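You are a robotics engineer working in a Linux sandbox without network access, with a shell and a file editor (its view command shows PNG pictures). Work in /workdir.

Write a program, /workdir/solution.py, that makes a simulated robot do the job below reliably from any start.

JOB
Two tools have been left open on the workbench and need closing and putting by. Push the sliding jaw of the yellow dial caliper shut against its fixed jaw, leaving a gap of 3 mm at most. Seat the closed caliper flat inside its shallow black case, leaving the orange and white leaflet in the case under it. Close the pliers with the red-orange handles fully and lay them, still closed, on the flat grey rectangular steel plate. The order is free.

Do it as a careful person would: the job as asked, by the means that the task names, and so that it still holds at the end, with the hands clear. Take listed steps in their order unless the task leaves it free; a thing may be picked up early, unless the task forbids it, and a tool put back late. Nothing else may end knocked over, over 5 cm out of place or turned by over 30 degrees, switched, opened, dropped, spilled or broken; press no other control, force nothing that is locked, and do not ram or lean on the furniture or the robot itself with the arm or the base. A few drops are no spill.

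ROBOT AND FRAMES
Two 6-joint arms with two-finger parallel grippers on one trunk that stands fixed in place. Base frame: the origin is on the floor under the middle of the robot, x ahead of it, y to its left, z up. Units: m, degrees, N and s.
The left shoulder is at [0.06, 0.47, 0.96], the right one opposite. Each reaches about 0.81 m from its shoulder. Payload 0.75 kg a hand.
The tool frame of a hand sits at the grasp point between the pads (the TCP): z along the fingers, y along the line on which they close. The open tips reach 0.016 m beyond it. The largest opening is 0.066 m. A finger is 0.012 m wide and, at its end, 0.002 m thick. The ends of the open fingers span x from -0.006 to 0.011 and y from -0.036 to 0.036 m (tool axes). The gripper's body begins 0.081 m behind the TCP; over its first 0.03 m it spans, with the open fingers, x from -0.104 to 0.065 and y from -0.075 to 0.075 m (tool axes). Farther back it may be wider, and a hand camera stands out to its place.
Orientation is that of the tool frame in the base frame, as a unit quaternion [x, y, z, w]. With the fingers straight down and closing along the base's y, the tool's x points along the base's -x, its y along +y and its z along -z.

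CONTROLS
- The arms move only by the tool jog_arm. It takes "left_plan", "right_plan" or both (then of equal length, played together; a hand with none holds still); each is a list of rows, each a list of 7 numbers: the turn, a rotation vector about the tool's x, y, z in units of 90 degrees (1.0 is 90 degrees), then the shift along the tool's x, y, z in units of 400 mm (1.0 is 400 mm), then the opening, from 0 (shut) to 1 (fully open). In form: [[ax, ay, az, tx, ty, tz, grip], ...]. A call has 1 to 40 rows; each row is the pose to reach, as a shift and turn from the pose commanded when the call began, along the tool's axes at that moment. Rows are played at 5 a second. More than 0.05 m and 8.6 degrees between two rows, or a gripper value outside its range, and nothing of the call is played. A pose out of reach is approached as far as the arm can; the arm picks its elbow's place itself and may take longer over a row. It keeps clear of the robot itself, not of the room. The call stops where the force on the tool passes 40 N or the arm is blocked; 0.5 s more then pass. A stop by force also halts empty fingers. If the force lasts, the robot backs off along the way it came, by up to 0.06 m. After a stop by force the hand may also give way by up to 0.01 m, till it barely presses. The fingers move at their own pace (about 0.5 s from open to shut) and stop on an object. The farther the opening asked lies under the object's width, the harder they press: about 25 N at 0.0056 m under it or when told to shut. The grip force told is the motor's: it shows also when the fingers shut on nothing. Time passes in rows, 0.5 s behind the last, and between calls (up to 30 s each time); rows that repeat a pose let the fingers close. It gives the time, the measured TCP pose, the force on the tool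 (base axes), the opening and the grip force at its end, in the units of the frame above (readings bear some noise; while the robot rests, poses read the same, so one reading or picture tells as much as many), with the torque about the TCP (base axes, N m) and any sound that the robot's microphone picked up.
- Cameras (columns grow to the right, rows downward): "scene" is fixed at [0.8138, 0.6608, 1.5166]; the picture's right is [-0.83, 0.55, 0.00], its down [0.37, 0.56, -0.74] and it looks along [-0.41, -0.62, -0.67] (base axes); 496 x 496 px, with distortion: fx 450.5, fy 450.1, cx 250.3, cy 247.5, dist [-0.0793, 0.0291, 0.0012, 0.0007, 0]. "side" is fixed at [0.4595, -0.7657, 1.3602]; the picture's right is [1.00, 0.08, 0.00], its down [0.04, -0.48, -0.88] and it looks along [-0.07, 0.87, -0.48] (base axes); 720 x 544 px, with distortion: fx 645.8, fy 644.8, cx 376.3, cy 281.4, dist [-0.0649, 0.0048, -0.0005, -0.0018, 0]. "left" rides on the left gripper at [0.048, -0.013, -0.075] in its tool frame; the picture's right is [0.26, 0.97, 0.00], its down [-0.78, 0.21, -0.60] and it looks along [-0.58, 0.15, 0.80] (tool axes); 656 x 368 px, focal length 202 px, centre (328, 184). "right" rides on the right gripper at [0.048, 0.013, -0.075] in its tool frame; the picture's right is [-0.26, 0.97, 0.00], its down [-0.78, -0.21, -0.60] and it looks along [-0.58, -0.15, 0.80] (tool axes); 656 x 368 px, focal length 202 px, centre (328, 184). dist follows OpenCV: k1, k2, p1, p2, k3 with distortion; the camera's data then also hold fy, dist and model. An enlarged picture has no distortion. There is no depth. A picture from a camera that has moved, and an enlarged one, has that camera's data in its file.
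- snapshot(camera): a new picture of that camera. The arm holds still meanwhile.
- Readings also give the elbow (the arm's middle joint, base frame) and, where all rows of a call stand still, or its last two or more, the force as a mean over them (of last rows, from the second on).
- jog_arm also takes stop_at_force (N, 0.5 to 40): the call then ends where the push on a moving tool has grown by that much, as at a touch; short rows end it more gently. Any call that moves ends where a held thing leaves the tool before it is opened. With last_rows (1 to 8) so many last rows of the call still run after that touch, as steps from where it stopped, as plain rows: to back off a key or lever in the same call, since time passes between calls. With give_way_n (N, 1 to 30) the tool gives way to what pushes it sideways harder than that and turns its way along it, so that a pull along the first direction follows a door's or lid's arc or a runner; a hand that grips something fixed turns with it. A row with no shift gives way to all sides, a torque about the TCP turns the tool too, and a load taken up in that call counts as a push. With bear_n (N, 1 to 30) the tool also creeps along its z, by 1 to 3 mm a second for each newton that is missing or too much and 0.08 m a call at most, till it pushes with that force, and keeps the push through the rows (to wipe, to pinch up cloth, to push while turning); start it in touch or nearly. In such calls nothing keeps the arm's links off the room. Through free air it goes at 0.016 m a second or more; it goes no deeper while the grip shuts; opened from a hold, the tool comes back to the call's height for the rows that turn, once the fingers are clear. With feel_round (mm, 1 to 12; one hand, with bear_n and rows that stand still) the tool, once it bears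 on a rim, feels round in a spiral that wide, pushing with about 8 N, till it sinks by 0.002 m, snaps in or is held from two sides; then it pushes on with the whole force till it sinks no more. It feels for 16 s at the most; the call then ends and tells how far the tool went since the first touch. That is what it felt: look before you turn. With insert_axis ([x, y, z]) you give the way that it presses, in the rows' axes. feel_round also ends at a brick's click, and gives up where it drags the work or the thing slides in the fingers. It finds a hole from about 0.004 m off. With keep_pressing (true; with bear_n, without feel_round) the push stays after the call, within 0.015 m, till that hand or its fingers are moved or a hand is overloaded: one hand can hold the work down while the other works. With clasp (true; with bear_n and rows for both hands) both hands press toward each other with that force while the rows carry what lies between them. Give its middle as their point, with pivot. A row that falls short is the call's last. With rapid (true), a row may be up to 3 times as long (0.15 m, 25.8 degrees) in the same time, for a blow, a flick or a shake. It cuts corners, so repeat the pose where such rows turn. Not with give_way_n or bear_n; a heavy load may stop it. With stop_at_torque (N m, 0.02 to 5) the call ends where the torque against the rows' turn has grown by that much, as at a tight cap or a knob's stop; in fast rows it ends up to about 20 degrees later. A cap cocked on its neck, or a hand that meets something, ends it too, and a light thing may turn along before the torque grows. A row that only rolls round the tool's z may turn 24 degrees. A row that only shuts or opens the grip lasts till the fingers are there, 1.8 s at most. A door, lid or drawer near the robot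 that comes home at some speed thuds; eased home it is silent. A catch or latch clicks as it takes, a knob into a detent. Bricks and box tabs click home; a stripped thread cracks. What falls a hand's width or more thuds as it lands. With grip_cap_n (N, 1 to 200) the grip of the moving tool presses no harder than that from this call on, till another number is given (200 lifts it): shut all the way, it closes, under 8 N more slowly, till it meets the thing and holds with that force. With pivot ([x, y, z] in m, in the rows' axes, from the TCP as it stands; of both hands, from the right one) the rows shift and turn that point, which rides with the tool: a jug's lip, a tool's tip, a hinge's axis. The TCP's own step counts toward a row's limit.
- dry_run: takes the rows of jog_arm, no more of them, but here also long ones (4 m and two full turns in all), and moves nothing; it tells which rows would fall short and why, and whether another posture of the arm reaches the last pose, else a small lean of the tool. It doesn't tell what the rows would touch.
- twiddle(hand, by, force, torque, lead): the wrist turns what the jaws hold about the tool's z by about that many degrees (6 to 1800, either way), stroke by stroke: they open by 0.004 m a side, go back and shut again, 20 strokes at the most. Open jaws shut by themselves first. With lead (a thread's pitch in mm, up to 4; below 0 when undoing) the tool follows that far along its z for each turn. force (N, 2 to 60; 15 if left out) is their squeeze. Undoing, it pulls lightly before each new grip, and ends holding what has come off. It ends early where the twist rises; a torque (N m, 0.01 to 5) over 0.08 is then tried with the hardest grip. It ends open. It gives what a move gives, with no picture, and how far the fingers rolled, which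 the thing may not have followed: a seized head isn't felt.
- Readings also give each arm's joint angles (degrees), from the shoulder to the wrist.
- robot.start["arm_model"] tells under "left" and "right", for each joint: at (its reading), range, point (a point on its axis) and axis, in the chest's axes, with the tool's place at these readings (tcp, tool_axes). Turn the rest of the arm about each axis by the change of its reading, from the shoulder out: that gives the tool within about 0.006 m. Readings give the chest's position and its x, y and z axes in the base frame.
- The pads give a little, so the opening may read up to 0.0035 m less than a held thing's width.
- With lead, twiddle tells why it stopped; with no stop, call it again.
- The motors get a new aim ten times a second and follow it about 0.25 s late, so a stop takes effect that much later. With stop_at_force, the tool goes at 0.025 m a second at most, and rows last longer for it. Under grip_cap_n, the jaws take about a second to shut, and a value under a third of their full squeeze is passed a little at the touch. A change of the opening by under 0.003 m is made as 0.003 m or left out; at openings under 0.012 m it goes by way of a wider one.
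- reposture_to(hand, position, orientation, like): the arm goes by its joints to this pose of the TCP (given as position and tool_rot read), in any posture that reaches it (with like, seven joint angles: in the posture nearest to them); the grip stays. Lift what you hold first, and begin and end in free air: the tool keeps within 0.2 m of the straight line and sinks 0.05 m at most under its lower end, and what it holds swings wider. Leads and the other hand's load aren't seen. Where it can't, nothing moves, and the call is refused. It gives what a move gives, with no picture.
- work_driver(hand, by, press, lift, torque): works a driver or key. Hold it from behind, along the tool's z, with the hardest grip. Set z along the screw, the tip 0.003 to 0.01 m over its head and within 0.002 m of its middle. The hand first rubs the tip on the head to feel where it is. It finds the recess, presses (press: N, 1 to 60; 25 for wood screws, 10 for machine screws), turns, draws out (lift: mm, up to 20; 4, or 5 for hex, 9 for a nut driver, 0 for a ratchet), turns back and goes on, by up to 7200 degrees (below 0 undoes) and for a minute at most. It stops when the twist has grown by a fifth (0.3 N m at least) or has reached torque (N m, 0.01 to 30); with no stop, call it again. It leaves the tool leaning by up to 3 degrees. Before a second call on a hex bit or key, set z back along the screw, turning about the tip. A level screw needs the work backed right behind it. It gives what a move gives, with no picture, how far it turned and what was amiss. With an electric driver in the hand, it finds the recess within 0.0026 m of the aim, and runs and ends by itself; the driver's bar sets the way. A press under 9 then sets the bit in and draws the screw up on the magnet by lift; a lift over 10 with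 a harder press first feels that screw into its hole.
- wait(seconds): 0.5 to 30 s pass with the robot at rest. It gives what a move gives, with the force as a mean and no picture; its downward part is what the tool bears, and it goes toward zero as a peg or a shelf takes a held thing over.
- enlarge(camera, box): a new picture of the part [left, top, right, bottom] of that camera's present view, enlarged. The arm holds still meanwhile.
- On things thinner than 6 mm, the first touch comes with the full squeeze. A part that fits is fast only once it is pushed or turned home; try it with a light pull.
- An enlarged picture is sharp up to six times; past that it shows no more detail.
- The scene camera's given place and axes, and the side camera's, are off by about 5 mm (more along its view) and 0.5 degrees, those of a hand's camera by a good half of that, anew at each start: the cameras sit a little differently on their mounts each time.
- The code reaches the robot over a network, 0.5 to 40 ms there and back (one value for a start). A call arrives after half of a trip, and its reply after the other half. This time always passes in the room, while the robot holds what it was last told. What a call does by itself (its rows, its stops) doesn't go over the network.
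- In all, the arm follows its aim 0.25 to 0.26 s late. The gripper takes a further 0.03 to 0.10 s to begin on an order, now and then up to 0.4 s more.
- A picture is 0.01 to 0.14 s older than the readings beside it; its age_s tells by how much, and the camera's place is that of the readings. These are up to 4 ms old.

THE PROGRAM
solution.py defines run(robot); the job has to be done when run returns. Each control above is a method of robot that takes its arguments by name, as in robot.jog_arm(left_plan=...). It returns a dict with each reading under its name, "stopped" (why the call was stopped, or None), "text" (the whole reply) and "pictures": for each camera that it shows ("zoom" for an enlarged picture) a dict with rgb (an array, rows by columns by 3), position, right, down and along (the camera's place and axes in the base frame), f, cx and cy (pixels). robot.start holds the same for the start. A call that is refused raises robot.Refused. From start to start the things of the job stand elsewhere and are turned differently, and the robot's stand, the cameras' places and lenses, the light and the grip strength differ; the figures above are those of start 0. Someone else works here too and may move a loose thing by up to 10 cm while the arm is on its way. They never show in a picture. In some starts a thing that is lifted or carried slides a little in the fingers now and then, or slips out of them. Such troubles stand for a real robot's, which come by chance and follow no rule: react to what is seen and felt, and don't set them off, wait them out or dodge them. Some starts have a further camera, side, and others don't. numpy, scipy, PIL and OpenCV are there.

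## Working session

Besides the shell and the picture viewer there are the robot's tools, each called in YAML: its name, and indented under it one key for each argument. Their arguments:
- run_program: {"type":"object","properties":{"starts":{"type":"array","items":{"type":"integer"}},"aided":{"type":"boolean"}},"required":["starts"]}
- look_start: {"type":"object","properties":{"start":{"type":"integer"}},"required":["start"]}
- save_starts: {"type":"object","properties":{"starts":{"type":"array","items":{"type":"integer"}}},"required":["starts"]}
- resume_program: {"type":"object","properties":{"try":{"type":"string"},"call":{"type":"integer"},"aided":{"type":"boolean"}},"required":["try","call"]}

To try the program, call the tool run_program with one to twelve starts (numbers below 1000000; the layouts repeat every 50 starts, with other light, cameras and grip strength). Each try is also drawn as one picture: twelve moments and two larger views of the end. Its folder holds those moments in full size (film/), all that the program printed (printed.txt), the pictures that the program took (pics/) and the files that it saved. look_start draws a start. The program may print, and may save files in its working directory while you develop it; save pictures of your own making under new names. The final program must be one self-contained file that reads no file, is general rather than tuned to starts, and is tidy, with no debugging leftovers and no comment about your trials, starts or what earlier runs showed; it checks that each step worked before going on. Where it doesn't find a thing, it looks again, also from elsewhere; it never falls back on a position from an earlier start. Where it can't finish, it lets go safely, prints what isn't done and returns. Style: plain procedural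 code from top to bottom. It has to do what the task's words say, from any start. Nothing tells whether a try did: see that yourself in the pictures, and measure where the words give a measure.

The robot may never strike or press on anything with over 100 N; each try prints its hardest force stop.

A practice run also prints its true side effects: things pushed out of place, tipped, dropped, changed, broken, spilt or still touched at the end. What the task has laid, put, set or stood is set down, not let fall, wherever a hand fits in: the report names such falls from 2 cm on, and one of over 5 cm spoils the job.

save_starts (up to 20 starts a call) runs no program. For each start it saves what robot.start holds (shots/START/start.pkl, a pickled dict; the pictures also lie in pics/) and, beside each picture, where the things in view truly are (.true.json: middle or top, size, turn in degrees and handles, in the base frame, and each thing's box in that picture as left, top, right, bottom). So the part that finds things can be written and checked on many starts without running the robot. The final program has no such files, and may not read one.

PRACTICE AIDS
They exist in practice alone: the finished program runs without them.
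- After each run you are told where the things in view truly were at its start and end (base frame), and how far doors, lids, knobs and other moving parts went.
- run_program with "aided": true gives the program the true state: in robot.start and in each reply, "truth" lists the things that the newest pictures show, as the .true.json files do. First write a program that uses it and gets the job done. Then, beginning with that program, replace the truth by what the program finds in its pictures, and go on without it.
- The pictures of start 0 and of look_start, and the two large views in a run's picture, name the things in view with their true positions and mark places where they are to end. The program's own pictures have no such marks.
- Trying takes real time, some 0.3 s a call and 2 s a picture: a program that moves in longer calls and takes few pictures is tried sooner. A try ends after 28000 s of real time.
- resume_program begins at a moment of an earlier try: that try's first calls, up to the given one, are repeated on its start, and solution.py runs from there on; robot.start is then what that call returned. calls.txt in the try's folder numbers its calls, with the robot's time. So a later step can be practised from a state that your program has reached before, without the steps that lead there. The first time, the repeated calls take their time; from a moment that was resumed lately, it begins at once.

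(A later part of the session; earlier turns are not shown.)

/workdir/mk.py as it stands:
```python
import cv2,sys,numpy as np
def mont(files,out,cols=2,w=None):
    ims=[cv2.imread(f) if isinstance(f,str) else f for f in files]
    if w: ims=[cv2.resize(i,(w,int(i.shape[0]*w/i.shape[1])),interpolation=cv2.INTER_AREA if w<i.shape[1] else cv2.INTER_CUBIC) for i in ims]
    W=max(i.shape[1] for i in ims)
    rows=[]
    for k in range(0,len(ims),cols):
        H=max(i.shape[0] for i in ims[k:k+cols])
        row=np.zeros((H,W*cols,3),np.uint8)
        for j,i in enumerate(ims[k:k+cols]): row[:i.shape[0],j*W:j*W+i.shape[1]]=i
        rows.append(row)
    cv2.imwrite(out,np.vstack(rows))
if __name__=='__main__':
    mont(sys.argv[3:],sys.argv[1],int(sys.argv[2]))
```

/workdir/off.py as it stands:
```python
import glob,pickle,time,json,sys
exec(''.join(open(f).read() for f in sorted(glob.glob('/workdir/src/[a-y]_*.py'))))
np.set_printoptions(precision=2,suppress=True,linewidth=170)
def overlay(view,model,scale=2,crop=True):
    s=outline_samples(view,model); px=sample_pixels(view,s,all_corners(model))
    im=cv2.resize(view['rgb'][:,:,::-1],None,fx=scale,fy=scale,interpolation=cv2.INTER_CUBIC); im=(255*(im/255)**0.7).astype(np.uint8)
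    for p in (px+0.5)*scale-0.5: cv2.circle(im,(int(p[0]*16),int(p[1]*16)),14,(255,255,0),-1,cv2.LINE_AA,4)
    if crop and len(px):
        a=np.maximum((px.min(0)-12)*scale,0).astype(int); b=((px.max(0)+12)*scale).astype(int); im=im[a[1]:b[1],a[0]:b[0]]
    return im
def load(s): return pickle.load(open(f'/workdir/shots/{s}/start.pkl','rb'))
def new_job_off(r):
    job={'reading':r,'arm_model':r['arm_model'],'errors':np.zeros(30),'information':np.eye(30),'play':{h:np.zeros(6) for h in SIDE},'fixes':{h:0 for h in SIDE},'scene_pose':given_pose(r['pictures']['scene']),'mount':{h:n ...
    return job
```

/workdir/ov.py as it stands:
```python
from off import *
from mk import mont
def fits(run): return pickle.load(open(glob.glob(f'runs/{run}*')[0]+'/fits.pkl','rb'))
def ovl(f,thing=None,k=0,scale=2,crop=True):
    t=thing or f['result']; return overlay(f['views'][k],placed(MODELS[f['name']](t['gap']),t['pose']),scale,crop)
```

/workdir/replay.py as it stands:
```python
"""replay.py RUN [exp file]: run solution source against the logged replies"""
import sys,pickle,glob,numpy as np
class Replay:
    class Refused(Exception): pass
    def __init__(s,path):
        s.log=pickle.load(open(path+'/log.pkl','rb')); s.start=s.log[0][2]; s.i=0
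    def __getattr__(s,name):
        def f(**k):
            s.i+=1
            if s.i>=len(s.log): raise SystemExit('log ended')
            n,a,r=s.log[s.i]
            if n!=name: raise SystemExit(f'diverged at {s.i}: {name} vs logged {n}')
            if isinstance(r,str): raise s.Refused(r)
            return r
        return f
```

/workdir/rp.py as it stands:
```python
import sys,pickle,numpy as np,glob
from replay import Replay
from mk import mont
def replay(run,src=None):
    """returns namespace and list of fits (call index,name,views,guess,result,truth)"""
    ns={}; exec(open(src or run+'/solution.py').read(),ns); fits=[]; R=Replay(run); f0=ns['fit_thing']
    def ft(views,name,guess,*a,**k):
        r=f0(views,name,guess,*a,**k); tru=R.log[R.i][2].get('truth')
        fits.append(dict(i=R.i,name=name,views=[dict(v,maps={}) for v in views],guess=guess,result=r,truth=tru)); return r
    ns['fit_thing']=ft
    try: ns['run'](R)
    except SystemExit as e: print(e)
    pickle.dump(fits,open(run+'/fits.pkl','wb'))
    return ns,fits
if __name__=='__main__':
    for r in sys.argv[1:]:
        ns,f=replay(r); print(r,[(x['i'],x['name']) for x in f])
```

```bash
cd /workdir && cut -c1-170 runs/011_start0/notes.txt | grep -v "  sink\|   up \|cand" | head -120
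```

```text
calibrated left True 4
calibrated right True 4
find case [546.7 -165.1 -0.0][89.4 -0.0 0.0] gap 0.0 share 0.80 len 0.55
        truth [0.544, -0.169, 0.865] -90 0 
find caliper [388.2 -172.6 -0.0][-95.6 -0.0 0.0] gap 60.6 share 0.97 len 0.58
        truth [0.388, -0.175, 0.863] -95 0 0.06
state caliper 147 0.0606
plan 0.496 right (0, 5) [549.7 -165.2 4.5][89.4 -0.0 0.0] gap 0.0 share 0.00 len 0.00
 43 hover    [403.3 -165.7 84.3]  lag [1.1 2.2 -5.3] F [-13 -11  -5] open 54.0 q [ 79  -4  81 139] 
close caliper [387.9 -175.0 0.0][-95.4 -0.0 0.0] gap 58.3 share 0.99 len 0.51
        truth [0.388, -0.175, 0.863] -95 0 0.06
 46 hover    [405.6 -165.1 34.6]  lag [-1.9 0.6 -6.3] F [1 0 5] open 54.0 q [ 83  -4  74 140] 
close caliper [388.1 -169.5 -0.0][-95.6 0.0 0.0] gap 63.8 share 0.90 len 0.47
        truth [0.388, -0.175, 0.863] -95 0 0.06
 57 touched  [402.9 -163.2 0.8] err [-0.4 1.5 0.4][0.2 0.1 0.3] lag [-1.0 -3.3 -11.9] F [ 2  2 14] open 54.8 q [ 85  -5  70 141] 
 65 gripped  [403.0 -164.5 7.4] err [-0.2 0.2 7.0][0.0 0.2 -0.1] lag [1.8 2.1 12.1] F [8 8 0] open 36.6 q [ 85  -5  71 141] 
 67 slid     [412.7 -98.5 5.8]  lag [-4.1 0.3 -17.0] F [-12 -14  10] open 36.6 q [ 68  -5  77 146] 
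doubt caliper [390.8 -166.2 0.0][-96.3 0.0 -0.0] gap 0.3 share 0.69 len 0.46
close caliper [391.2 -166.4 0.0][-95.8 0.0 -0.0] gap 0.2 share 0.80 len 0.63
        truth [0.392, -0.168, 0.863] -95 0 -0
 72 lifted   [408.3 -100.3 58.0]  lag [-0.4 1.0 18.8] F [ 1  0 -8] open 36.6 q [ 58  -5  91 145] 
 73 carry    [431.5 -123.9 63.0] err [-1.9 3.3 5.0][1.9 0.8 -0.1] lag [1.4 -2.4 13.7] F [17 18  2] open 36.6 q [ 64  -6  84 105] 
 74 carry    [459.0 -155.2 57.1] err [0.4 -1.2 -0.9][1.6 1.0 0.0] lag [1.0 -1.5 14.6] F [16 15  1] open 36.6 q [70 -5 76 63] 
 75 carry    [484.4 -181.7 59.1] err [0.6 -0.7 1.1][2.2 0.4 0.2] lag [0.9 -0.8 13.7] F [18 14  0] open 36.6 q [73 -1 72 20] 
 76 carry    [508.2 -206.2 74.4] err [-0.7 1.6 16.4][2.7 -1.4 -0.2] lag [2.4 -2.1 -2.4] F [-17  -8  -4] open 36.6 q [ 69   3  74 -23] 
 77 carry    [533.7 -236.0 57.1] err [-0.5 -1.3 -0.9][1.0 -0.6 0.2] lag [3.2 -0.6 -1.4] F [-17  -8  -3] open 36.6 q [ 62   4  80 -64] 
held caliper [549.6 -169.5 48.4][89.6 1.4 -0.8] gap 1.0 share 0.85 len 0.91
        truth [0.549, -0.169, 0.911] 90 2 0
target [546.1 -165.3 0.0][89.3 -0.0 0.0] gap 0.0 share 0.73 len 0.87
        truth [0.544, -0.169, 0.865] -90 0 
 83 sunk     [534.7 -233.4 33.3] err [0.9 -0.1 22.8][-0.1 0.0 -0.0] lag [-0.5 -1.6 -5.4] F [2 1 5] open 36.6 q [ 64   5  77 -65] 
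held caliper [549.8 -165.5 25.8][89.5 0.6 0.1] gap 1.2 share 0.91 len 0.92
        truth [0.549, -0.166, 0.889] 90 0 0
target [546.4 -165.5 0.0][89.4 -0.0 0.0] gap 0.0 share 0.73 len 0.79
        truth [0.544, -0.169, 0.865] -90 0 
 94 sunk     [534.8 -233.4 10.9] err [0.7 0.2 -0.1][0.2 -0.2 -0.0] lag [0.0 -1.9 -8.7] F [ 4  2 11] open 36.6 q [ 67   6  72 -66] 
held caliper [549.9 -165.3 4.5][89.6 0.3 -0.4] gap 1.0 share 0.86 len 0.91
        truth [0.549, -0.166, 0.868] 90 0 0.0001
target [546.7 -165.5 0.0][89.3 -0.0 0.0] gap 0.0 share 0.75 len 0.83
        truth [0.544, -0.169, 0.865] -90 0 
overhang -5.14
 98 opened   [533.8 -233.9 11.7]  lag [0.8 -1.6 -9.4] F [-6 -3  0] open 48.1 q [ 67   6  73 -66] 
 99 risen    [532.5 -234.3 37.9]  lag [1.4 -1.4 10.9] F [-8 -4 -6] open 48.1 q [ 62   6  80 -65] 
find case [546.9 -166.3 -0.0][89.5 -0.0 0.0] gap 0.0 share 0.82 len 0.55
        truth [0.544, -0.169, 0.865] -90 0 
find caliper [549.5 -168.6 4.5][89.8 -0.0 0.0] gap 4.0 share 0.82 len 0.50
        truth [0.549, -0.166, 0.867] 90 0 0.0001
state caliper -3.6 0.00401
plan 0.0945 right (0, 10) [549.9 -166.3 4.5][89.5 -0.0 0.0] gap 0.0 share 0.00 len 0.00
107 hover    [537.6 -233.4 85.0]  lag [0.0 -1.5 -0.2] F [-19  -8  -5] open 48.1 q [ 62   9  80 -66] 
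close caliper [549.7 -165.3 4.5][89.9 0.0 -0.0] gap 1.2 share 0.91 len 0.57
        truth [0.549, -0.166, 0.867] 90 0 0.0001
110 hover    [535.7 -231.9 39.2]  lag [-0.4 -1.4 -5.9] F [2 1 4] open 48.1 q [ 67   9  74 -68] 
close caliper [549.8 -165.1 4.5][89.8 0.0 -0.0] gap 1.1 share 0.98 len 0.53
        truth [0.549, -0.166, 0.867] 90 0 0.0001
122 touched  [535.6 -232.9 5.5] err [0.7 0.5 0.2][0.2 -0.2 -0.1] lag [-3.5 -2.1 -12.9] F [11  3 16] open 48.1 q [ 70   9  69 -68] 
128 gripped  [533.6 -233.9 10.2] err [-1.4 -0.4 4.8][-0.4 0.5 0.0] lag [0.9 -1.1 4.9] F [3 1 1] open 36.6 q [ 69   8  71 -68] 
130 slid     [534.8 -231.0 9.8]  lag [-2.4 -10.0 -17.1] F [13  8 16] open 36.6 q [ 71  10  68 -69] 
close caliper [548.6 -165.6 4.5][90.1 0.0 -0.0] gap 3.5 share 0.96 len 0.52
        truth [0.548, -0.166, 0.868] 90 0 0.0022
133 slid     [534.0 -234.8 9.5]  lag [-2.1 -14.1 -16.9] F [15 11 16] open 36.6 q [ 72  10  67 -70] 
close caliper [547.8 -166.8 4.5][90.5 0.0 -0.0] gap 1.1 share 0.97 len 0.44
        truth [0.547, -0.167, 0.867] 90 0 -0
136 slid     [533.4 -240.8 9.2]  lag [-1.5 -14.1 -16.8] F [14 11 16] open 36.6 q [ 73  10  67 -71] 
close caliper [547.5 -172.9 4.5][90.8 0.0 -0.0] gap 1.2 share 0.97 len 0.44
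        truth [0.547, -0.173, 0.867] 91 0 -0
140 lifted   [527.9 -255.0 39.6]  lag [3.0 -0.7 19.9] F [ 0  1 -8] open 36.6 q [ 68   9  77 -70] 
141 carry    [536.3 -235.8 42.0] err [1.6 -1.4 2.5][-0.3 -0.4 -0.3] lag [1.5 0.5 17.2] F [22  8 -1] open 36.6 q [ 69   9  72 -68] 
held caliper [553.1 -168.2 38.0][89.0 -0.9 -0.5] gap 1.4 share 0.93 len 0.87
        truth [0.552, -0.168, 0.901] 89 1 0
target [548.0 -167.1 -0.0][88.6 -0.0 0.0] gap 0.0 share 0.17 len 0.81
        truth [0.536, -0.181, 0.865] -90 0 
PUT BACK
145 lifted   [535.4 -236.2 54.6]  lag [3.0 0.5 20.5] F [ 1  0 -8] open 36.6 q [ 68   9  74 -67] 
146 carry    [535.8 -239.1 61.3] err [2.1 2.2 3.3][0.2 -0.6 -0.4] lag [1.1 -1.7 17.3] F [15  6 -3] open 36.6 q [ 68   9  74 -69] 
158 opened   [535.3 -240.7 15.5]  lag [-0.8 -2.4 -10.9] F [4 3 2] open 48.5 q [ 73  10  68 -71] 
159 risen    [531.5 -242.8 36.8]  lag [2.1 -0.5 15.8] F [-3 -1 -7] open 48.5 q [ 68  10  74 -70] 
find case [539.2 -177.5 -0.0][89.9 -0.0 0.0] gap 0.0 share 0.77 len 0.55
        truth [0.536, -0.181, 0.865] -90 0 
find caliper [546.0 -186.0 4.5][91.0 -0.0 -0.0] gap 8.9 share 0.79 len 0.51
        truth [0.548, -0.172, 0.874] 91 7 0
state caliper 3.12 0.00886
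plan 0.0462 right (0, 10) [542.2 -177.5 4.5][89.9 -0.0 0.0] gap 0.0 share 0.00 len 0.00
166 hover    [531.8 -248.5 88.9]  lag [3.3 0.7 -4.2] F [-17  -7  -4] open 48.5 q [ 65   9  80 -69] 
doubt caliper [549.1 -183.4 4.5][91.1 -0.0 -0.0] gap 15.8 share 0.65 len 0.66
close caliper [548.7 -172.2 10.7][91.3 -1.1 -5.5] gap 1.4 share 0.87 len 1.08 PROPPED
        truth [0.548, -0.172, 0.874] 91 7 0
170 hover    [535.7 -242.7 38.5]  lag [0.1 2.1 -2.0] F [6 2 5] open 48.5 q [ 74   9  66 -71] 
doubt caliper [549.0 -172.1 4.5][90.0 0.0 -0.0] gap 1.8 share 0.75 len 0.53
close caliper [549.0 -172.3 10.8][91.0 -1.2 -6.2] gap 1.3 share 0.88 len 1.00 PROPPED
        truth [0.548, -0.172, 0.874] 91 7 0
182 touched  [537.7 -241.0 8.2] err [2.1 -0.2 -0.4][0.0 -0.5 -0.3] lag [-1.7 -1.1 -9.4] F [10  3 13] open 48.5 q [ 78   8  60 -71] 
183 gripped  [537.5 -240.3 7.5] err [1.9 0.5 -1.0][0.3 -0.5 -0.3] lag [-1.5 -1.7 -8.7] F [ 4  2 10] open 36.6 q [ 78   9  59 -71] 
186 lifted   [532.0 -241.9 37.2]  lag [2.9 -0.2 20.0] F [ 1 -1 -8] open 36.6 q [ 74   8  68 -70] 
187 carry    [530.7 -243.7 51.8] err [1.3 1.7 14.3][0.4 -1.3 0.3] lag [1.9 -1.6 6.0] F [-10  -4  -6] open 36.6 q [ 71   9  72 -69] 
held caliper [545.2 -175.5 53.5][90.0 -0.6 -1.2] gap 1.0 share 0.92 len 0.84
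        truth [0.544, -0.175, 0.916] 90 2 0
target [539.9 -176.9 -0.0][91.2 -0.0 0.0] gap 0.0 share 0.83 len 0.70
        truth [0.539, -0.18, 0.865] -89 0 
194 sunk     [528.9 -245.2 27.3] err [-1.1 0.4 23.1][-0.2 0.3 -0.0] lag [1.2 -3.8 -5.5] F [-1 -1  3] open 36.6 q [ 72   9  71 -70] 
held caliper [541.7 -176.1 26.9][91.3 0.2 0.5] gap 1.5 share 0.82 len 0.87
        truth [0.541, -0.176, 0.89] 91 1 0
target [539.9 -176.9 -0.0][91.2 0.0 0.0] gap 0.0 share 0.72 len 0.77
        truth [0.539, -0.18, 0.865] -89 0 
204 sunk     [531.1 -245.5 5.9] err [1.2 0.2 1.3][0.0 -0.3 -0.1] lag [-2.4 -0.7 -8.8] F [11  2 15] open 36.6 q [ 74   9  67 -71] 
held caliper [544.1 -176.8 6.2][90.9 -0.2 -0.9] gap 1.4 share 0.81 len 0.87
        truth [0.543, -0.177, 0.869] 91 1 0
target [540.1 -175.6 -0.0][91.1 0.0 0.0] gap 0.0 share 0.76 len 0.82
        truth [0.539, -0.18, 0.865] -89 0 
overhang -4.75
208 opened   [531.1 -245.6 6.2]  lag [-2.8 -0.7 -9.2] F [6 2 2] open 48.8 q [ 74   9  67 -71] 
210 risen    [523.9 -246.3 30.9]  lag [3.4 -0.2 19.1] F [ 1  1 -8] open 48.8 q [ 70   9  74 -70] 
find case [536.0 -176.8 -0.0][89.8 -0.0 0.0] gap 0.0 share 0.79 len 0.55
        truth [0.533, -0.18, 0.865] -90 0 
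find caliper [540.4 -185.5 4.5][90.3 -0.0 0.0] gap 9.4 share 0.76 len 0.52
        truth [0.539, -0.177, 0.867] 90 0 0
state caliper 2.95 0.00937
plan 0.028 right (0, 10) [539.0 -176.8 4.5][89.8 -0.0 0.0] gap 0.0 share 0.00 len 0.00
217 hover    [526.0 -246.0 85.4]  lag [2.8 -0.7 -0.8] F [-18  -6  -5] open 48.8 q [ 67  10  78 -69] 
doubt caliper [540.0 -186.1 4.5][90.7 0.0 -0.0] gap 10.6 share 0.74 len 0.62
```

View /workdir/runs/011_start7/film.png

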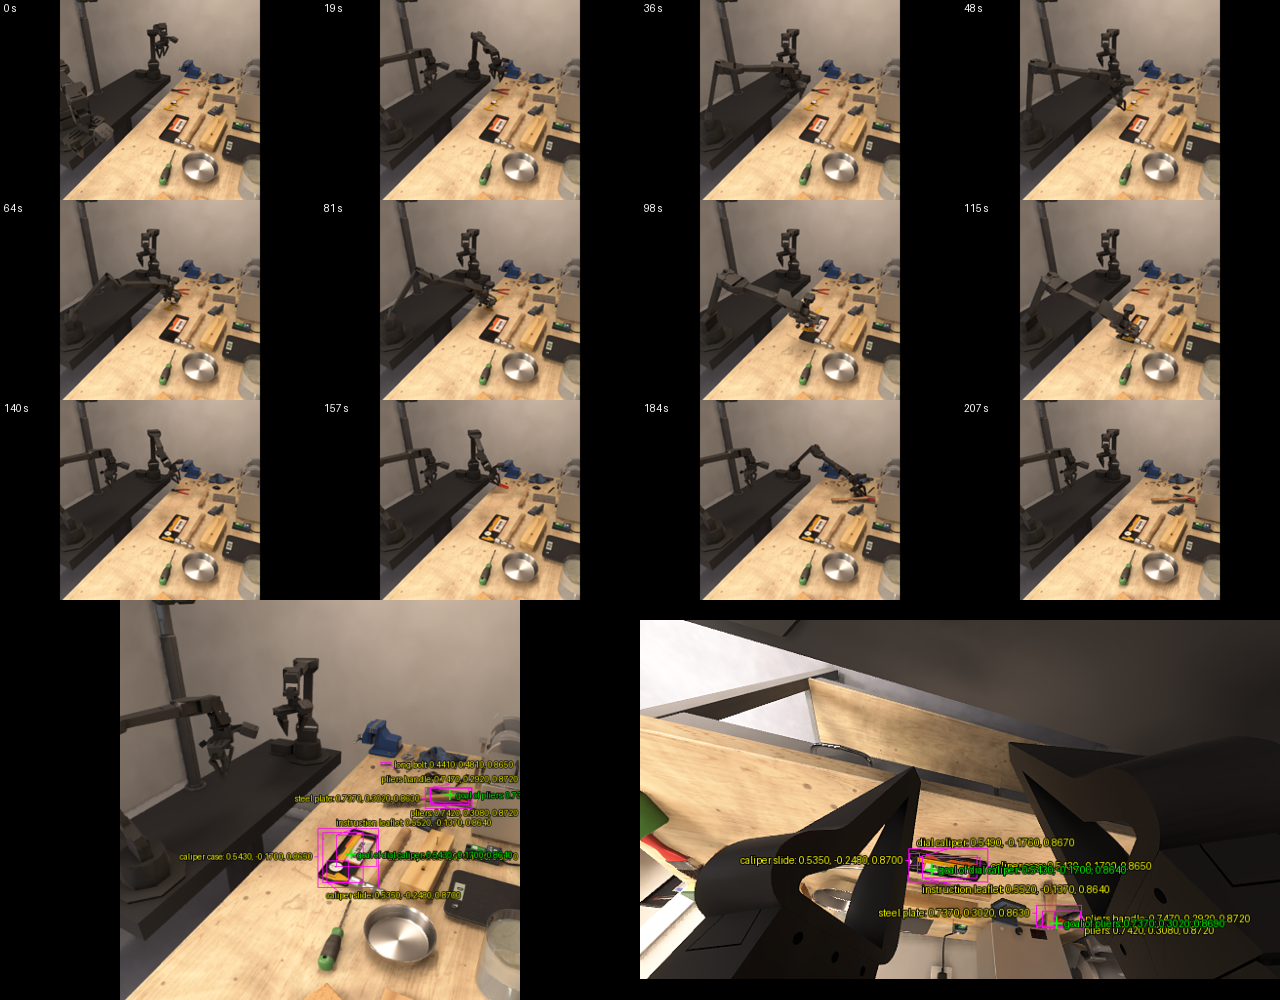

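```bash
cd /workdir && for s in 7 17; do echo == $s; cut -c1-170 runs/011_start$s/notes.txt | grep -v "  sink\|   up \|cand" | sed -n '/state pliers/,$p' | head -34; done; python rp.py runs/011_start0 runs/011_start22 runs/011_start7 runs/011_start17 | cut -c1-600
```

```text
== 7
state pliers 327 29.8
plan 1.51 left (180, 36) [699.3 304.3 6.0][167.9 0.0 0.0] gap 0.0 share 0.00 len 0.00
121 hover    [398.7 264.4 83.2]  lag [4.4 -0.5 -1.5] F [-9  7  1] open 66.1 q [120 -42  50  82] 
close pliers [370.0 257.9 -0.0][-167.7 -0.0 0.0] gap 29.8 share 0.90 len 0.58
        truth [0.369, 0.262, 0.866] -152 0 30
124 hover    [402.6 263.3 36.8]  lag [-0.2 1.7 -6.4] F [ 2 -3  6] open 66.1 q [124 -49  43  93] 
close pliers [370.0 258.0 -0.0][-167.8 -0.0 0.0] gap 29.7 share 0.88 len 0.47
        truth [0.369, 0.262, 0.866] -152 0 30
135 touched  [402.9 265.4 4.0] err [0.1 0.2 1.1][-0.1 -0.2 -0.1] lag [-1.6 1.8 -11.2] F [-6  1 16] open 66.1 q [126 -55  40 100] 
136 gripped  [403.7 264.2 3.9] err [0.8 -0.9 1.1][-0.1 -0.5 -0.6] lag [-2.3 2.9 -11.1] F [-5  3 15] open 42.3 q [126 -56  39 100] 
close pliers [364.0 255.6 -0.0][-167.4 -0.0 -0.0] gap 0.4 share 0.88 len 0.39
        truth [0.363, 0.26, 0.867] -167 0 -0
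140 lifted   [397.9 268.9 56.3]  lag [3.6 -1.9 14.1] F [ -1   2 -12] open 42.0 q [121 -43  49  83] 
141 carry    [465.4 272.8 70.6] err [-0.7 -1.3 14.0][-1.6 -1.1 0.0] lag [5.4 -1.1 1.1] F [-13   8  -1] open 42.0 q [113 -40  42  69] 
142 carry    [534.6 279.9 55.5] err [0.3 0.4 -1.5][-0.0 -0.4 0.2] lag [5.9 -1.4 3.2] F [-14   7  -1] open 42.0 q [102 -34  37  54] 
143 carry    [604.5 284.2 57.8] err [2.0 -0.5 0.4][0.0 -0.1 0.0] lag [4.6 -0.5 3.5] F [-19   8  -4] open 42.0 q [ 87 -22  37  33] 
144 carry    [671.8 290.0 56.0] err [1.2 -0.0 -1.7][0.0 -0.2 0.2] lag [3.9 0.1 5.7] F [-25   7  -4] open 42.0 q [ 69 -11  41  16] 
145 carry    [740.9 292.9 56.7] err [2.1 -2.4 -1.3][0.0 -0.1 -0.1] lag [1.9 2.6 7.2] F [-36   9  -6] open 42.0 q [35 -2 55  1] 
held pliers [701.1 305.4 60.1][166.3 -15.2 -0.3] gap 0.2 share 0.83 len 0.56
        truth [0.699, 0.308, 0.927] 169 16 -0
target [740.9 297.5 -0.0][7.4 0.0 -0.0] gap 0.0 share 0.70 len 0.56
        truth [0.737, 0.302, 0.863] 8 0 
149 sunk     [740.6 298.2 19.4] err [-1.6 2.2 5.9][1.6 6.9 -0.0] lag [2.3 0.7 35.5] F [31 -8 -6] open 42.0 q [57 -4 31  5] 
held pliers [698.9 305.4 16.7][170.6 -5.2 0.2] gap 0.3 share 0.85 len 0.54
        truth [0.697, 0.311, 0.883] 170 5 -0
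target [740.4 298.0 -0.0][6.2 0.0 -0.0] gap 0.0 share 0.63 len 0.55
        truth [0.737, 0.302, 0.863] 8 0 
178 sunk     [745.2 295.9 13.0] err [2.8 -1.1 0.7][-0.3 -1.0 -0.2] lag [-3.0 2.1 -14.4] F [0 0 9] open 41.8 q [ 64   7  19 -10] 
held pliers [704.4 307.4 6.4][165.3 -0.1 -0.7] gap 0.3 share 0.85 len 0.58
        truth [0.702, 0.313, 0.872] 166 0 -0
target [740.7 297.6 -0.0][7.0 -0.0 0.0] gap 0.0 share 0.53 len 0.56
        truth [0.737, 0.302, 0.863] 8 0 
overhang -2.39
182 opened   [745.2 295.5 13.0]  lag [-3.1 2.5 -14.4] F [0 1 2] open 53.9 q [ 64   7  19 -10] 
== 17
state pliers 290 29.9
plan 3.87 left (180, 42) [718.3 351.5 6.0][135.1 0.0 0.0] gap 0.0 share 0.00 len 0.00
137 hover    [414.5 174.9 88.7]  lag [2.5 -0.0 -3.2] F [-14  18  -3] open 66.1 q [ 62 -34 103 123] 
close pliers [408.0 145.8 -0.0][-108.0 -0.0 0.0] gap 29.8 share 0.91 len 0.52
        truth [0.414, 0.149, 0.866] -93 0 30
140 hover    [420.6 175.9 39.5]  lag [-1.9 1.9 -8.2] F [ 0 -3  6] open 66.1 q [ 65 -34  98 126] 
close pliers [408.0 146.0 -0.0][-108.0 0.0 0.0] gap 29.8 share 0.88 len 0.44
        truth [0.414, 0.149, 0.866] -93 0 30
150 touched  [418.7 178.2 4.8] err [0.2 0.1 1.6][-0.2 -0.1 0.1] lag [-2.5 2.1 -10.1] F [ 3 -6  9] open 66.1 q [ 68 -33  94 129] 
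151 gripped  [417.7 178.4 4.6] err [-0.8 0.2 1.4][0.2 0.1 -0.1] lag [-1.5 2.0 -9.9] F [-9  8  9] open 42.6 q [ 68 -33  94 128] 
close pliers [405.2 139.3 0.0][-107.2 0.0 0.0] gap 0.6 share 0.85 len 0.35
        truth [0.411, 0.143, 0.866] -107 0 -0
156 lifted   [415.7 180.2 57.4]  lag [0.0 0.6 20.0] F [ -1   1 -10] open 41.8 q [ 62 -34 104 122] 
157 carry    [469.5 202.4 60.2] err [-1.5 -1.5 2.7][-1.0 0.7 0.8] lag [1.4 1.9 16.7] F [ 16 -20  -4] open 41.8 q [ 73 -40  86 108] 
158 carry    [525.2 228.2 55.1] err [-0.9 0.7 -2.5][-0.7 0.9 -0.2] lag [2.4 1.0 18.6] F [ 17 -16  -4] open 41.8 q [ 84 -46  64  92] 
159 carry    [581.7 251.9 56.5] err [0.4 0.7 -1.2][-0.7 0.9 0.2] lag [2.0 -0.2 18.9] F [ 17 -13  -5] open 41.8 q [ 88 -44  43  71] 
160 carry    [632.7 275.1 71.6] err [-3.8 0.3 13.8][-1.1 -0.0 -0.6] lag [5.7 -1.6 4.1] F [-16   6   0] open 42.2 q [ 85 -21  27  28] 
161 carry    [694.6 294.2 62.8] err [2.8 -4.2 4.9][-1.0 -0.4 -0.4] lag [2.9 0.7 -0.7] F [-24   4  -2] open 41.8 q [ 68  19  33 -29] 
162 carry    [748.8 320.4 58.5] err [1.9 -1.6 0.5][-0.6 0.3 0.3] lag [-0.3 2.0 -0.9] F [-21   1  -1] open 41.8 q [ 18  30  66 -48] 
held pliers [723.6 348.5 57.4][129.7 -19.1 2.6] gap 0.1 share 0.49 len 0.76
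        truth [0.722, 0.352, 0.93] 138 29 -0
target [747.4 322.1 0.0][84.6 0.0 -0.0] gap 0.0 share 0.66 len 0.56
        truth [0.751, 0.327, 0.863] -95 0 
166 sunk     [744.8 321.3 16.0] err [-2.9 0.5 5.6][-0.0 2.7 0.1] lag [1.0 1.8 32.5] F [36 -2 -4] open 41.4 q [ 24  31  63 -50] 
held pliers [712.8 352.4 14.8][137.1 -3.6 -1.8] gap 88.5 share 0.76 len 0.77
        truth [0.717, 0.356, 0.88] 138 4 -0
target [747.7 321.6 0.0][84.8 0.0 -0.0] gap 0.0 share 0.73 len 0.60
        truth [0.751, 0.327, 0.863] -95 0 
186 sunk     [748.9 318.3 11.4] err [-0.1 0.4 1.7][-0.4 -0.9 0.2] lag [-2.7 -1.0 -9.1] F [18  2  8] open 40.7 q [ 26  37  60 -57] 
held pliers [716.1 350.6 6.6][138.2 0.6 1.0] gap 0.3 share 0.68 len 0.72
        truth [0.721, 0.354, 0.873] 138 1 -0
target [748.1 321.6 0.0][84.9 0.0 -0.0] gap 0.0 share 0.47 len 0.65
        truth [0.751, 0.327, 0.863] -95 0 
overhang 11.6
Not done: the caliper: not laid flat on the case
runs/011_start0 [(40, 'case'), (40, 'case'), (40, 'case'), (40, 'case'), (41, 'case'), (41, 'caliper'), (41, 'caliper'), (41, 'caliper'), (41, 'caliper'), (42, 'caliper'), (45, 'caliper'), (48, 'caliper'), (69, 'caliper'), (70, 'caliper'), (80, 'caliper'), (80, 'case'), (86, 'caliper'), (86, 'case'), (97, 'caliper'), (97, 'case'), (104, 'case'), (104, 'case'), (104, 'case'), (104, 'case'), (104, 'case'), (105, 'case'), (105, 'caliper'), (105, 'caliper'), (105, 'caliper'), (105, 'caliper'), (105, 'caliper'), (106, 'caliper'), (106, 'caliper'), (106, 'caliper'), (106, 'caliper'), (106, 'caliper'
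Not done: the caliper: not shut
runs/011_start22 [(40, 'case'), (40, 'case'), (40, 'case'), (40, 'case'), (41, 'case'), (41, 'caliper'), (41, 'caliper'), (41, 'caliper'), (41, 'caliper'), (42, 'caliper'), (45, 'caliper'), (48, 'caliper'), (68, 'caliper'), (71, 'caliper'), (79, 'caliper'), (79, 'case'), (87, 'caliper'), (87, 'case'), (98, 'caliper'), (98, 'case'), (105, 'case'), (105, 'case'), (105, 'case'), (105, 'case'), (105, 'case'), (106, 'case'), (106, 'caliper'), (106, 'caliper'), (106, 'caliper'), (106, 'caliper'), (106, 'caliper'), (107, 'caliper'), (110, 'caliper'), (111, 'caliper'), (111, 'caliper'), (111, 'caliper
Done: the caliper lies shut in its case and the pliers lie shut on the plate.
runs/011_start7 [(41, 'case'), (41, 'case'), (41, 'case'), (41, 'case'), (42, 'case'), (42, 'caliper'), (42, 'caliper'), (42, 'caliper'), (42, 'caliper'), (43, 'caliper'), (46, 'caliper'), (49, 'caliper'), (68, 'caliper'), (71, 'caliper'), (74, 'caliper'), (83, 'caliper'), (83, 'case'), (92, 'caliper'), (92, 'case'), (103, 'caliper'), (103, 'case'), (106, 'caliper'), (109, 'caliper'), (116, 'case'), (116, 'case'), (116, 'case'), (116, 'case'), (116, 'case'), (117, 'case'), (117, 'caliper'), (117, 'caliper'), (117, 'caliper'), (117, 'caliper'), (117, 'caliper'), (118, 'caliper'), (118, 'plate')
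Done: the caliper lies shut in its case and the pliers lie shut on the plate.
runs/011_start17 [(42, 'case'), (42, 'case'), (42, 'case'), (42, 'case'), (43, 'case'), (43, 'caliper'), (43, 'caliper'), (43, 'caliper'), (43, 'caliper'), (44, 'caliper'), (47, 'caliper'), (50, 'caliper'), (51, 'caliper'), (51, 'caliper'), (51, 'caliper'), (51, 'caliper'), (51, 'caliper'), (51, 'caliper'), (51, 'caliper'), (51, 'caliper'), (51, 'caliper'), (51, 'caliper'), (51, 'caliper'), (51, 'caliper'), (51, 'caliper'), (51, 'caliper'), (51, 'caliper'), (51, 'caliper'), (51, 'caliper'), (51, 'caliper'), (51, 'caliper'), (51, 'caliper'), (51, 'caliper'), (51, 'caliper'), (51, 'caliper'), (5
```

```bash
cd /workdir && python - <<'EOF'
import pickle,numpy as np
for run,rng in (('011_start7',range(136,148)),('011_start17',range(151,165))):
    L=pickle.load(open(f'runs/{run}/log.pkl','rb'))
    for i in rng:
        n,a,r=L[i]; t=r.get('truth') or []
        g=lambda nm:[(x['centre'],x.get('yaw'),x.get('tilt')) for x in t if x['name']==nm]
        print(i,n,round(r.get('time',0),1),list(r.get('pictures',{})),g('pliers'),g('wire brush'),[l for l in r['text'].split('\n') if 'ound' in l or 'hear' in l][:2])
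EOF
ls runs/011_start7/film runs/011_start17/film
```

```text
136 jog_arm 152.6 [] [([0.4, 0.274, 0.867], -167.0, 0)] [([0.606, 0.22, 0.88], -88.0, 0)] []
137 jog_arm 153.3 [] [([0.4, 0.274, 0.867], -167.0, 0)] [([0.606, 0.22, 0.88], -88.0, 0)] []
138 wait 154.4 [] [([0.4, 0.274, 0.867], -167.0, 0)] [([0.606, 0.22, 0.88], -88.0, 0)] []
139 snapshot 0 ['left'] [([0.4, 0.274, 0.867], -167.0, 0)] [([0.606, 0.22, 0.88], -88.0, 0)] []
140 jog_arm 156.8 [] [([0.393, 0.279, 0.916], -166.0, 16)] [([0.606, 0.22, 0.88], -88.0, 0)] []
141 jog_arm 158.2 [] [([0.461, 0.284, 0.93], -171.0, 14)] [([0.606, 0.22, 0.88], -88.0, 0)] []
142 jog_arm 159.5 [] [([0.53, 0.291, 0.915], -176.0, 15)] [([0.611, 0.22, 0.88], -95.0, 0)] []
143 jog_arm 160.8 [] [([0.6, 0.297, 0.917], 179.0, 15)] [([0.636, 0.214, 0.88], -129.0, 0)] []
144 jog_arm 162.2 [] [([0.668, 0.303, 0.916], 174.0, 15)] [([0.648, 0.203, 0.88], -147.0, 0)] []
145 jog_arm 163.8 [] [([0.737, 0.307, 0.916], 169.0, 16)] [([0.65, 0.2, 0.88], -150.0, 0)] []
146 wait 164.8 [] [([0.737, 0.307, 0.916], 169.0, 16)] [([0.65, 0.2, 0.88], -150.0, 0)] []
147 snapshot 0 ['left'] [([0.737, 0.307, 0.916], 169.0, 16)] [([0.65, 0.2, 0.88], -150.0, 0)] []
151 jog_arm 171.2 [] [([0.417, 0.183, 0.866], -107.0, 0)] [([0.606, 0.27, 0.88], -88.0, 0)] []
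152 jog_arm 171.9 [] [([0.417, 0.183, 0.866], -107.0, 0)] [([0.606, 0.27, 0.88], -88.0, 0)] []
153 wait 172.9 [] [([0.417, 0.183, 0.867], -107.0, 0)] [([0.606, 0.27, 0.88], -88.0, 0)] []
154 snapshot 0 ['left'] [([0.417, 0.183, 0.867], -107.0, 0)] [([0.606, 0.27, 0.88], -88.0, 0)] []
155 jog_arm 175.3 [] [([0.413, 0.182, 0.908], -104.0, 25)] [([0.606, 0.27, 0.88], -88.0, 0)] []
156 jog_arm 176.0 [] [([0.413, 0.181, 0.915], -104.0, 25)] [([0.606, 0.27, 0.88], -88.0, 0)] []
157 jog_arm 177.3 [] [([0.467, 0.206, 0.917], -123.0, 27)] [([0.606, 0.27, 0.88], -88.0, 0)] []
158 jog_arm 178.9 [] [([0.523, 0.235, 0.912], -144.0, 27)] [([0.606, 0.27, 0.88], -88.0, 0)] []
159 jog_arm 180.2 [] [([0.58, 0.261, 0.913], -163.0, 33)] [([0.664, 0.264, 0.88], -112.0, 0)] []
160 jog_arm 181.3 [] [([0.632, 0.286, 0.926], 177.0, 42)] [([0.693, 0.251, 0.88], -125.0, 0)] []
161 jog_arm 182.6 [] [([0.697, 0.307, 0.918], 157.0, 37)] [([0.716, 0.235, 0.88], -140.0, 0)] []
162 jog_arm 183.8 [] [([0.75, 0.333, 0.904], 137.0, 24)] [([0.72, 0.232, 0.88], -149.0, 0)] []
163 wait 184.8 [] [([0.752, 0.333, 0.911], 138.0, 29)] [([0.72, 0.232, 0.88], -149.0, 0)] []
164 snapshot 0 ['left'] [([0.752, 0.333, 0.911], 138.0, 29)] [([0.72, 0.232, 0.88], -149.0, 0)] []
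runs/011_start17/film:
00_0s.png
01_18s.png
02_34s.png
03_51s.png
04_73s.png
05_89s.png
06_102s.png
07_119s.png
08_142s.png
09_168s.png
10_198s.png
11_226s.png

runs/011_start7/film:
00_0s.png
01_19s.png
02_36s.png
03_48s.png
04_64s.png
05_81s.png
06_98s.png
07_115s.png
08_140s.png
09_157s.png
10_184s.png
11_207s.png
```

```bash
cd /workdir && grep -h "gripped" runs/01*/notes.txt | grep -v "open 36" | cut -c1-140; cat > t_ov.py <<'EOF'
from ov import *
ims=[]
for spec in sys.argv[2:]:
    run,i,name=spec.split(':')[:3]; k=int((spec.split(':')+[0])[3])
    F=[f for f in fits(run) if f['i']==int(i) and f['name']==name]
    f=max(F,key=lambda f:f['result']['share']) if len(F)>2 else F[-1]
    im=ovl(f,k=k,scale=3); print(spec,len(F),f['result']['gap'],f['result']['share'],im.shape); ims.append(im)
mont(ims,'v/a.png',int(sys.argv[1]),780)
EOF
python t_ov.py 2 011_start0:45:caliper 011_start0:48:caliper 011_start0:106:caliper 011_start0:112:caliper
```

```text
130 gripped  [383.9 335.4 2.2] err [1.9 -0.9 0.2][0.2 -0.5 -0.4] lag [-3.7 -0.2 -8.2] F [-5  2 14] open 41.2 q [125 -34  45  97] 
143 gripped  [431.0 102.3 4.1] err [1.8 -1.0 0.9][0.3 -0.7 -0.6] lag [-2.5 2.0 -14.2] F [-3  3 10] open 35.3 q [ 65 -40  84 109] 
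128 gripped  [367.4 229.6 3.4] err [0.0 -2.2 0.4][-0.4 -0.3 -0.5] lag [-3.7 4.5 -10.6] F [-4 -2  8] open 43.1 q [136 -72  22  94] 
365 gripped  [420.3 170.2 3.8] err [0.1 -1.1 0.6][0.1 -0.5 -0.5] lag [-2.5 0.3 -10.0] F [-6  8  8] open 35.5 q [102 -47  59 112] 
428 gripped  [434.0 174.4 3.8] err [1.0 -2.7 0.6][-0.1 -0.4 -0.5] lag [-2.4 2.7 -9.6] F [-3  1 10] open 44.0 q [101 -48  57 110] 
151 gripped  [417.7 178.4 4.6] err [-0.8 0.2 1.4][0.2 0.1 -0.1] lag [-1.5 2.0 -9.9] F [-9  8  9] open 42.6 q [ 68 -33  94 128] 
327 gripped  [431.6 336.8 4.1] err [2.1 -0.6 1.1][0.2 -0.7 -0.3] lag [-6.2 2.1 -12.7] F [-5  0 16] open 35.0 q [130 -66  38 100] 
402 gripped  [711.9 253.2 9.1] err [1.4 -1.5 -0.1][-0.4 -0.2 -0.1] lag [-3.2 5.1 -16.1] F [-5  1 10] open 44.0 q [ 44  34  55 -65] 
492 gripped  [713.3 252.9 9.3] err [0.4 -3.9 0.0][-0.2 -0.9 -0.1] lag [-3.8 6.6 -15.4] F [-26   3   6] open 44.0 q [ 46  33  52 -64] 
136 gripped  [403.7 264.2 3.9] err [0.8 -0.9 1.1][-0.1 -0.5 -0.6] lag [-2.3 2.9 -11.1] F [-5  3 15] open 42.3 q [126 -56  39 100] 
011_start0:45:caliper 1 0.05825314376798402 0.9868966 (653, 394, 3)
011_start0:48:caliper 1 0.06377903746777398 0.9038166 (756, 485, 3)
011_start0:106:caliper 15 0.00737784533383157 0.82622206 (619, 669, 3)
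011_start0:112:caliper 1 0.0011468051209755248 0.9756098 (775, 535, 3)
```

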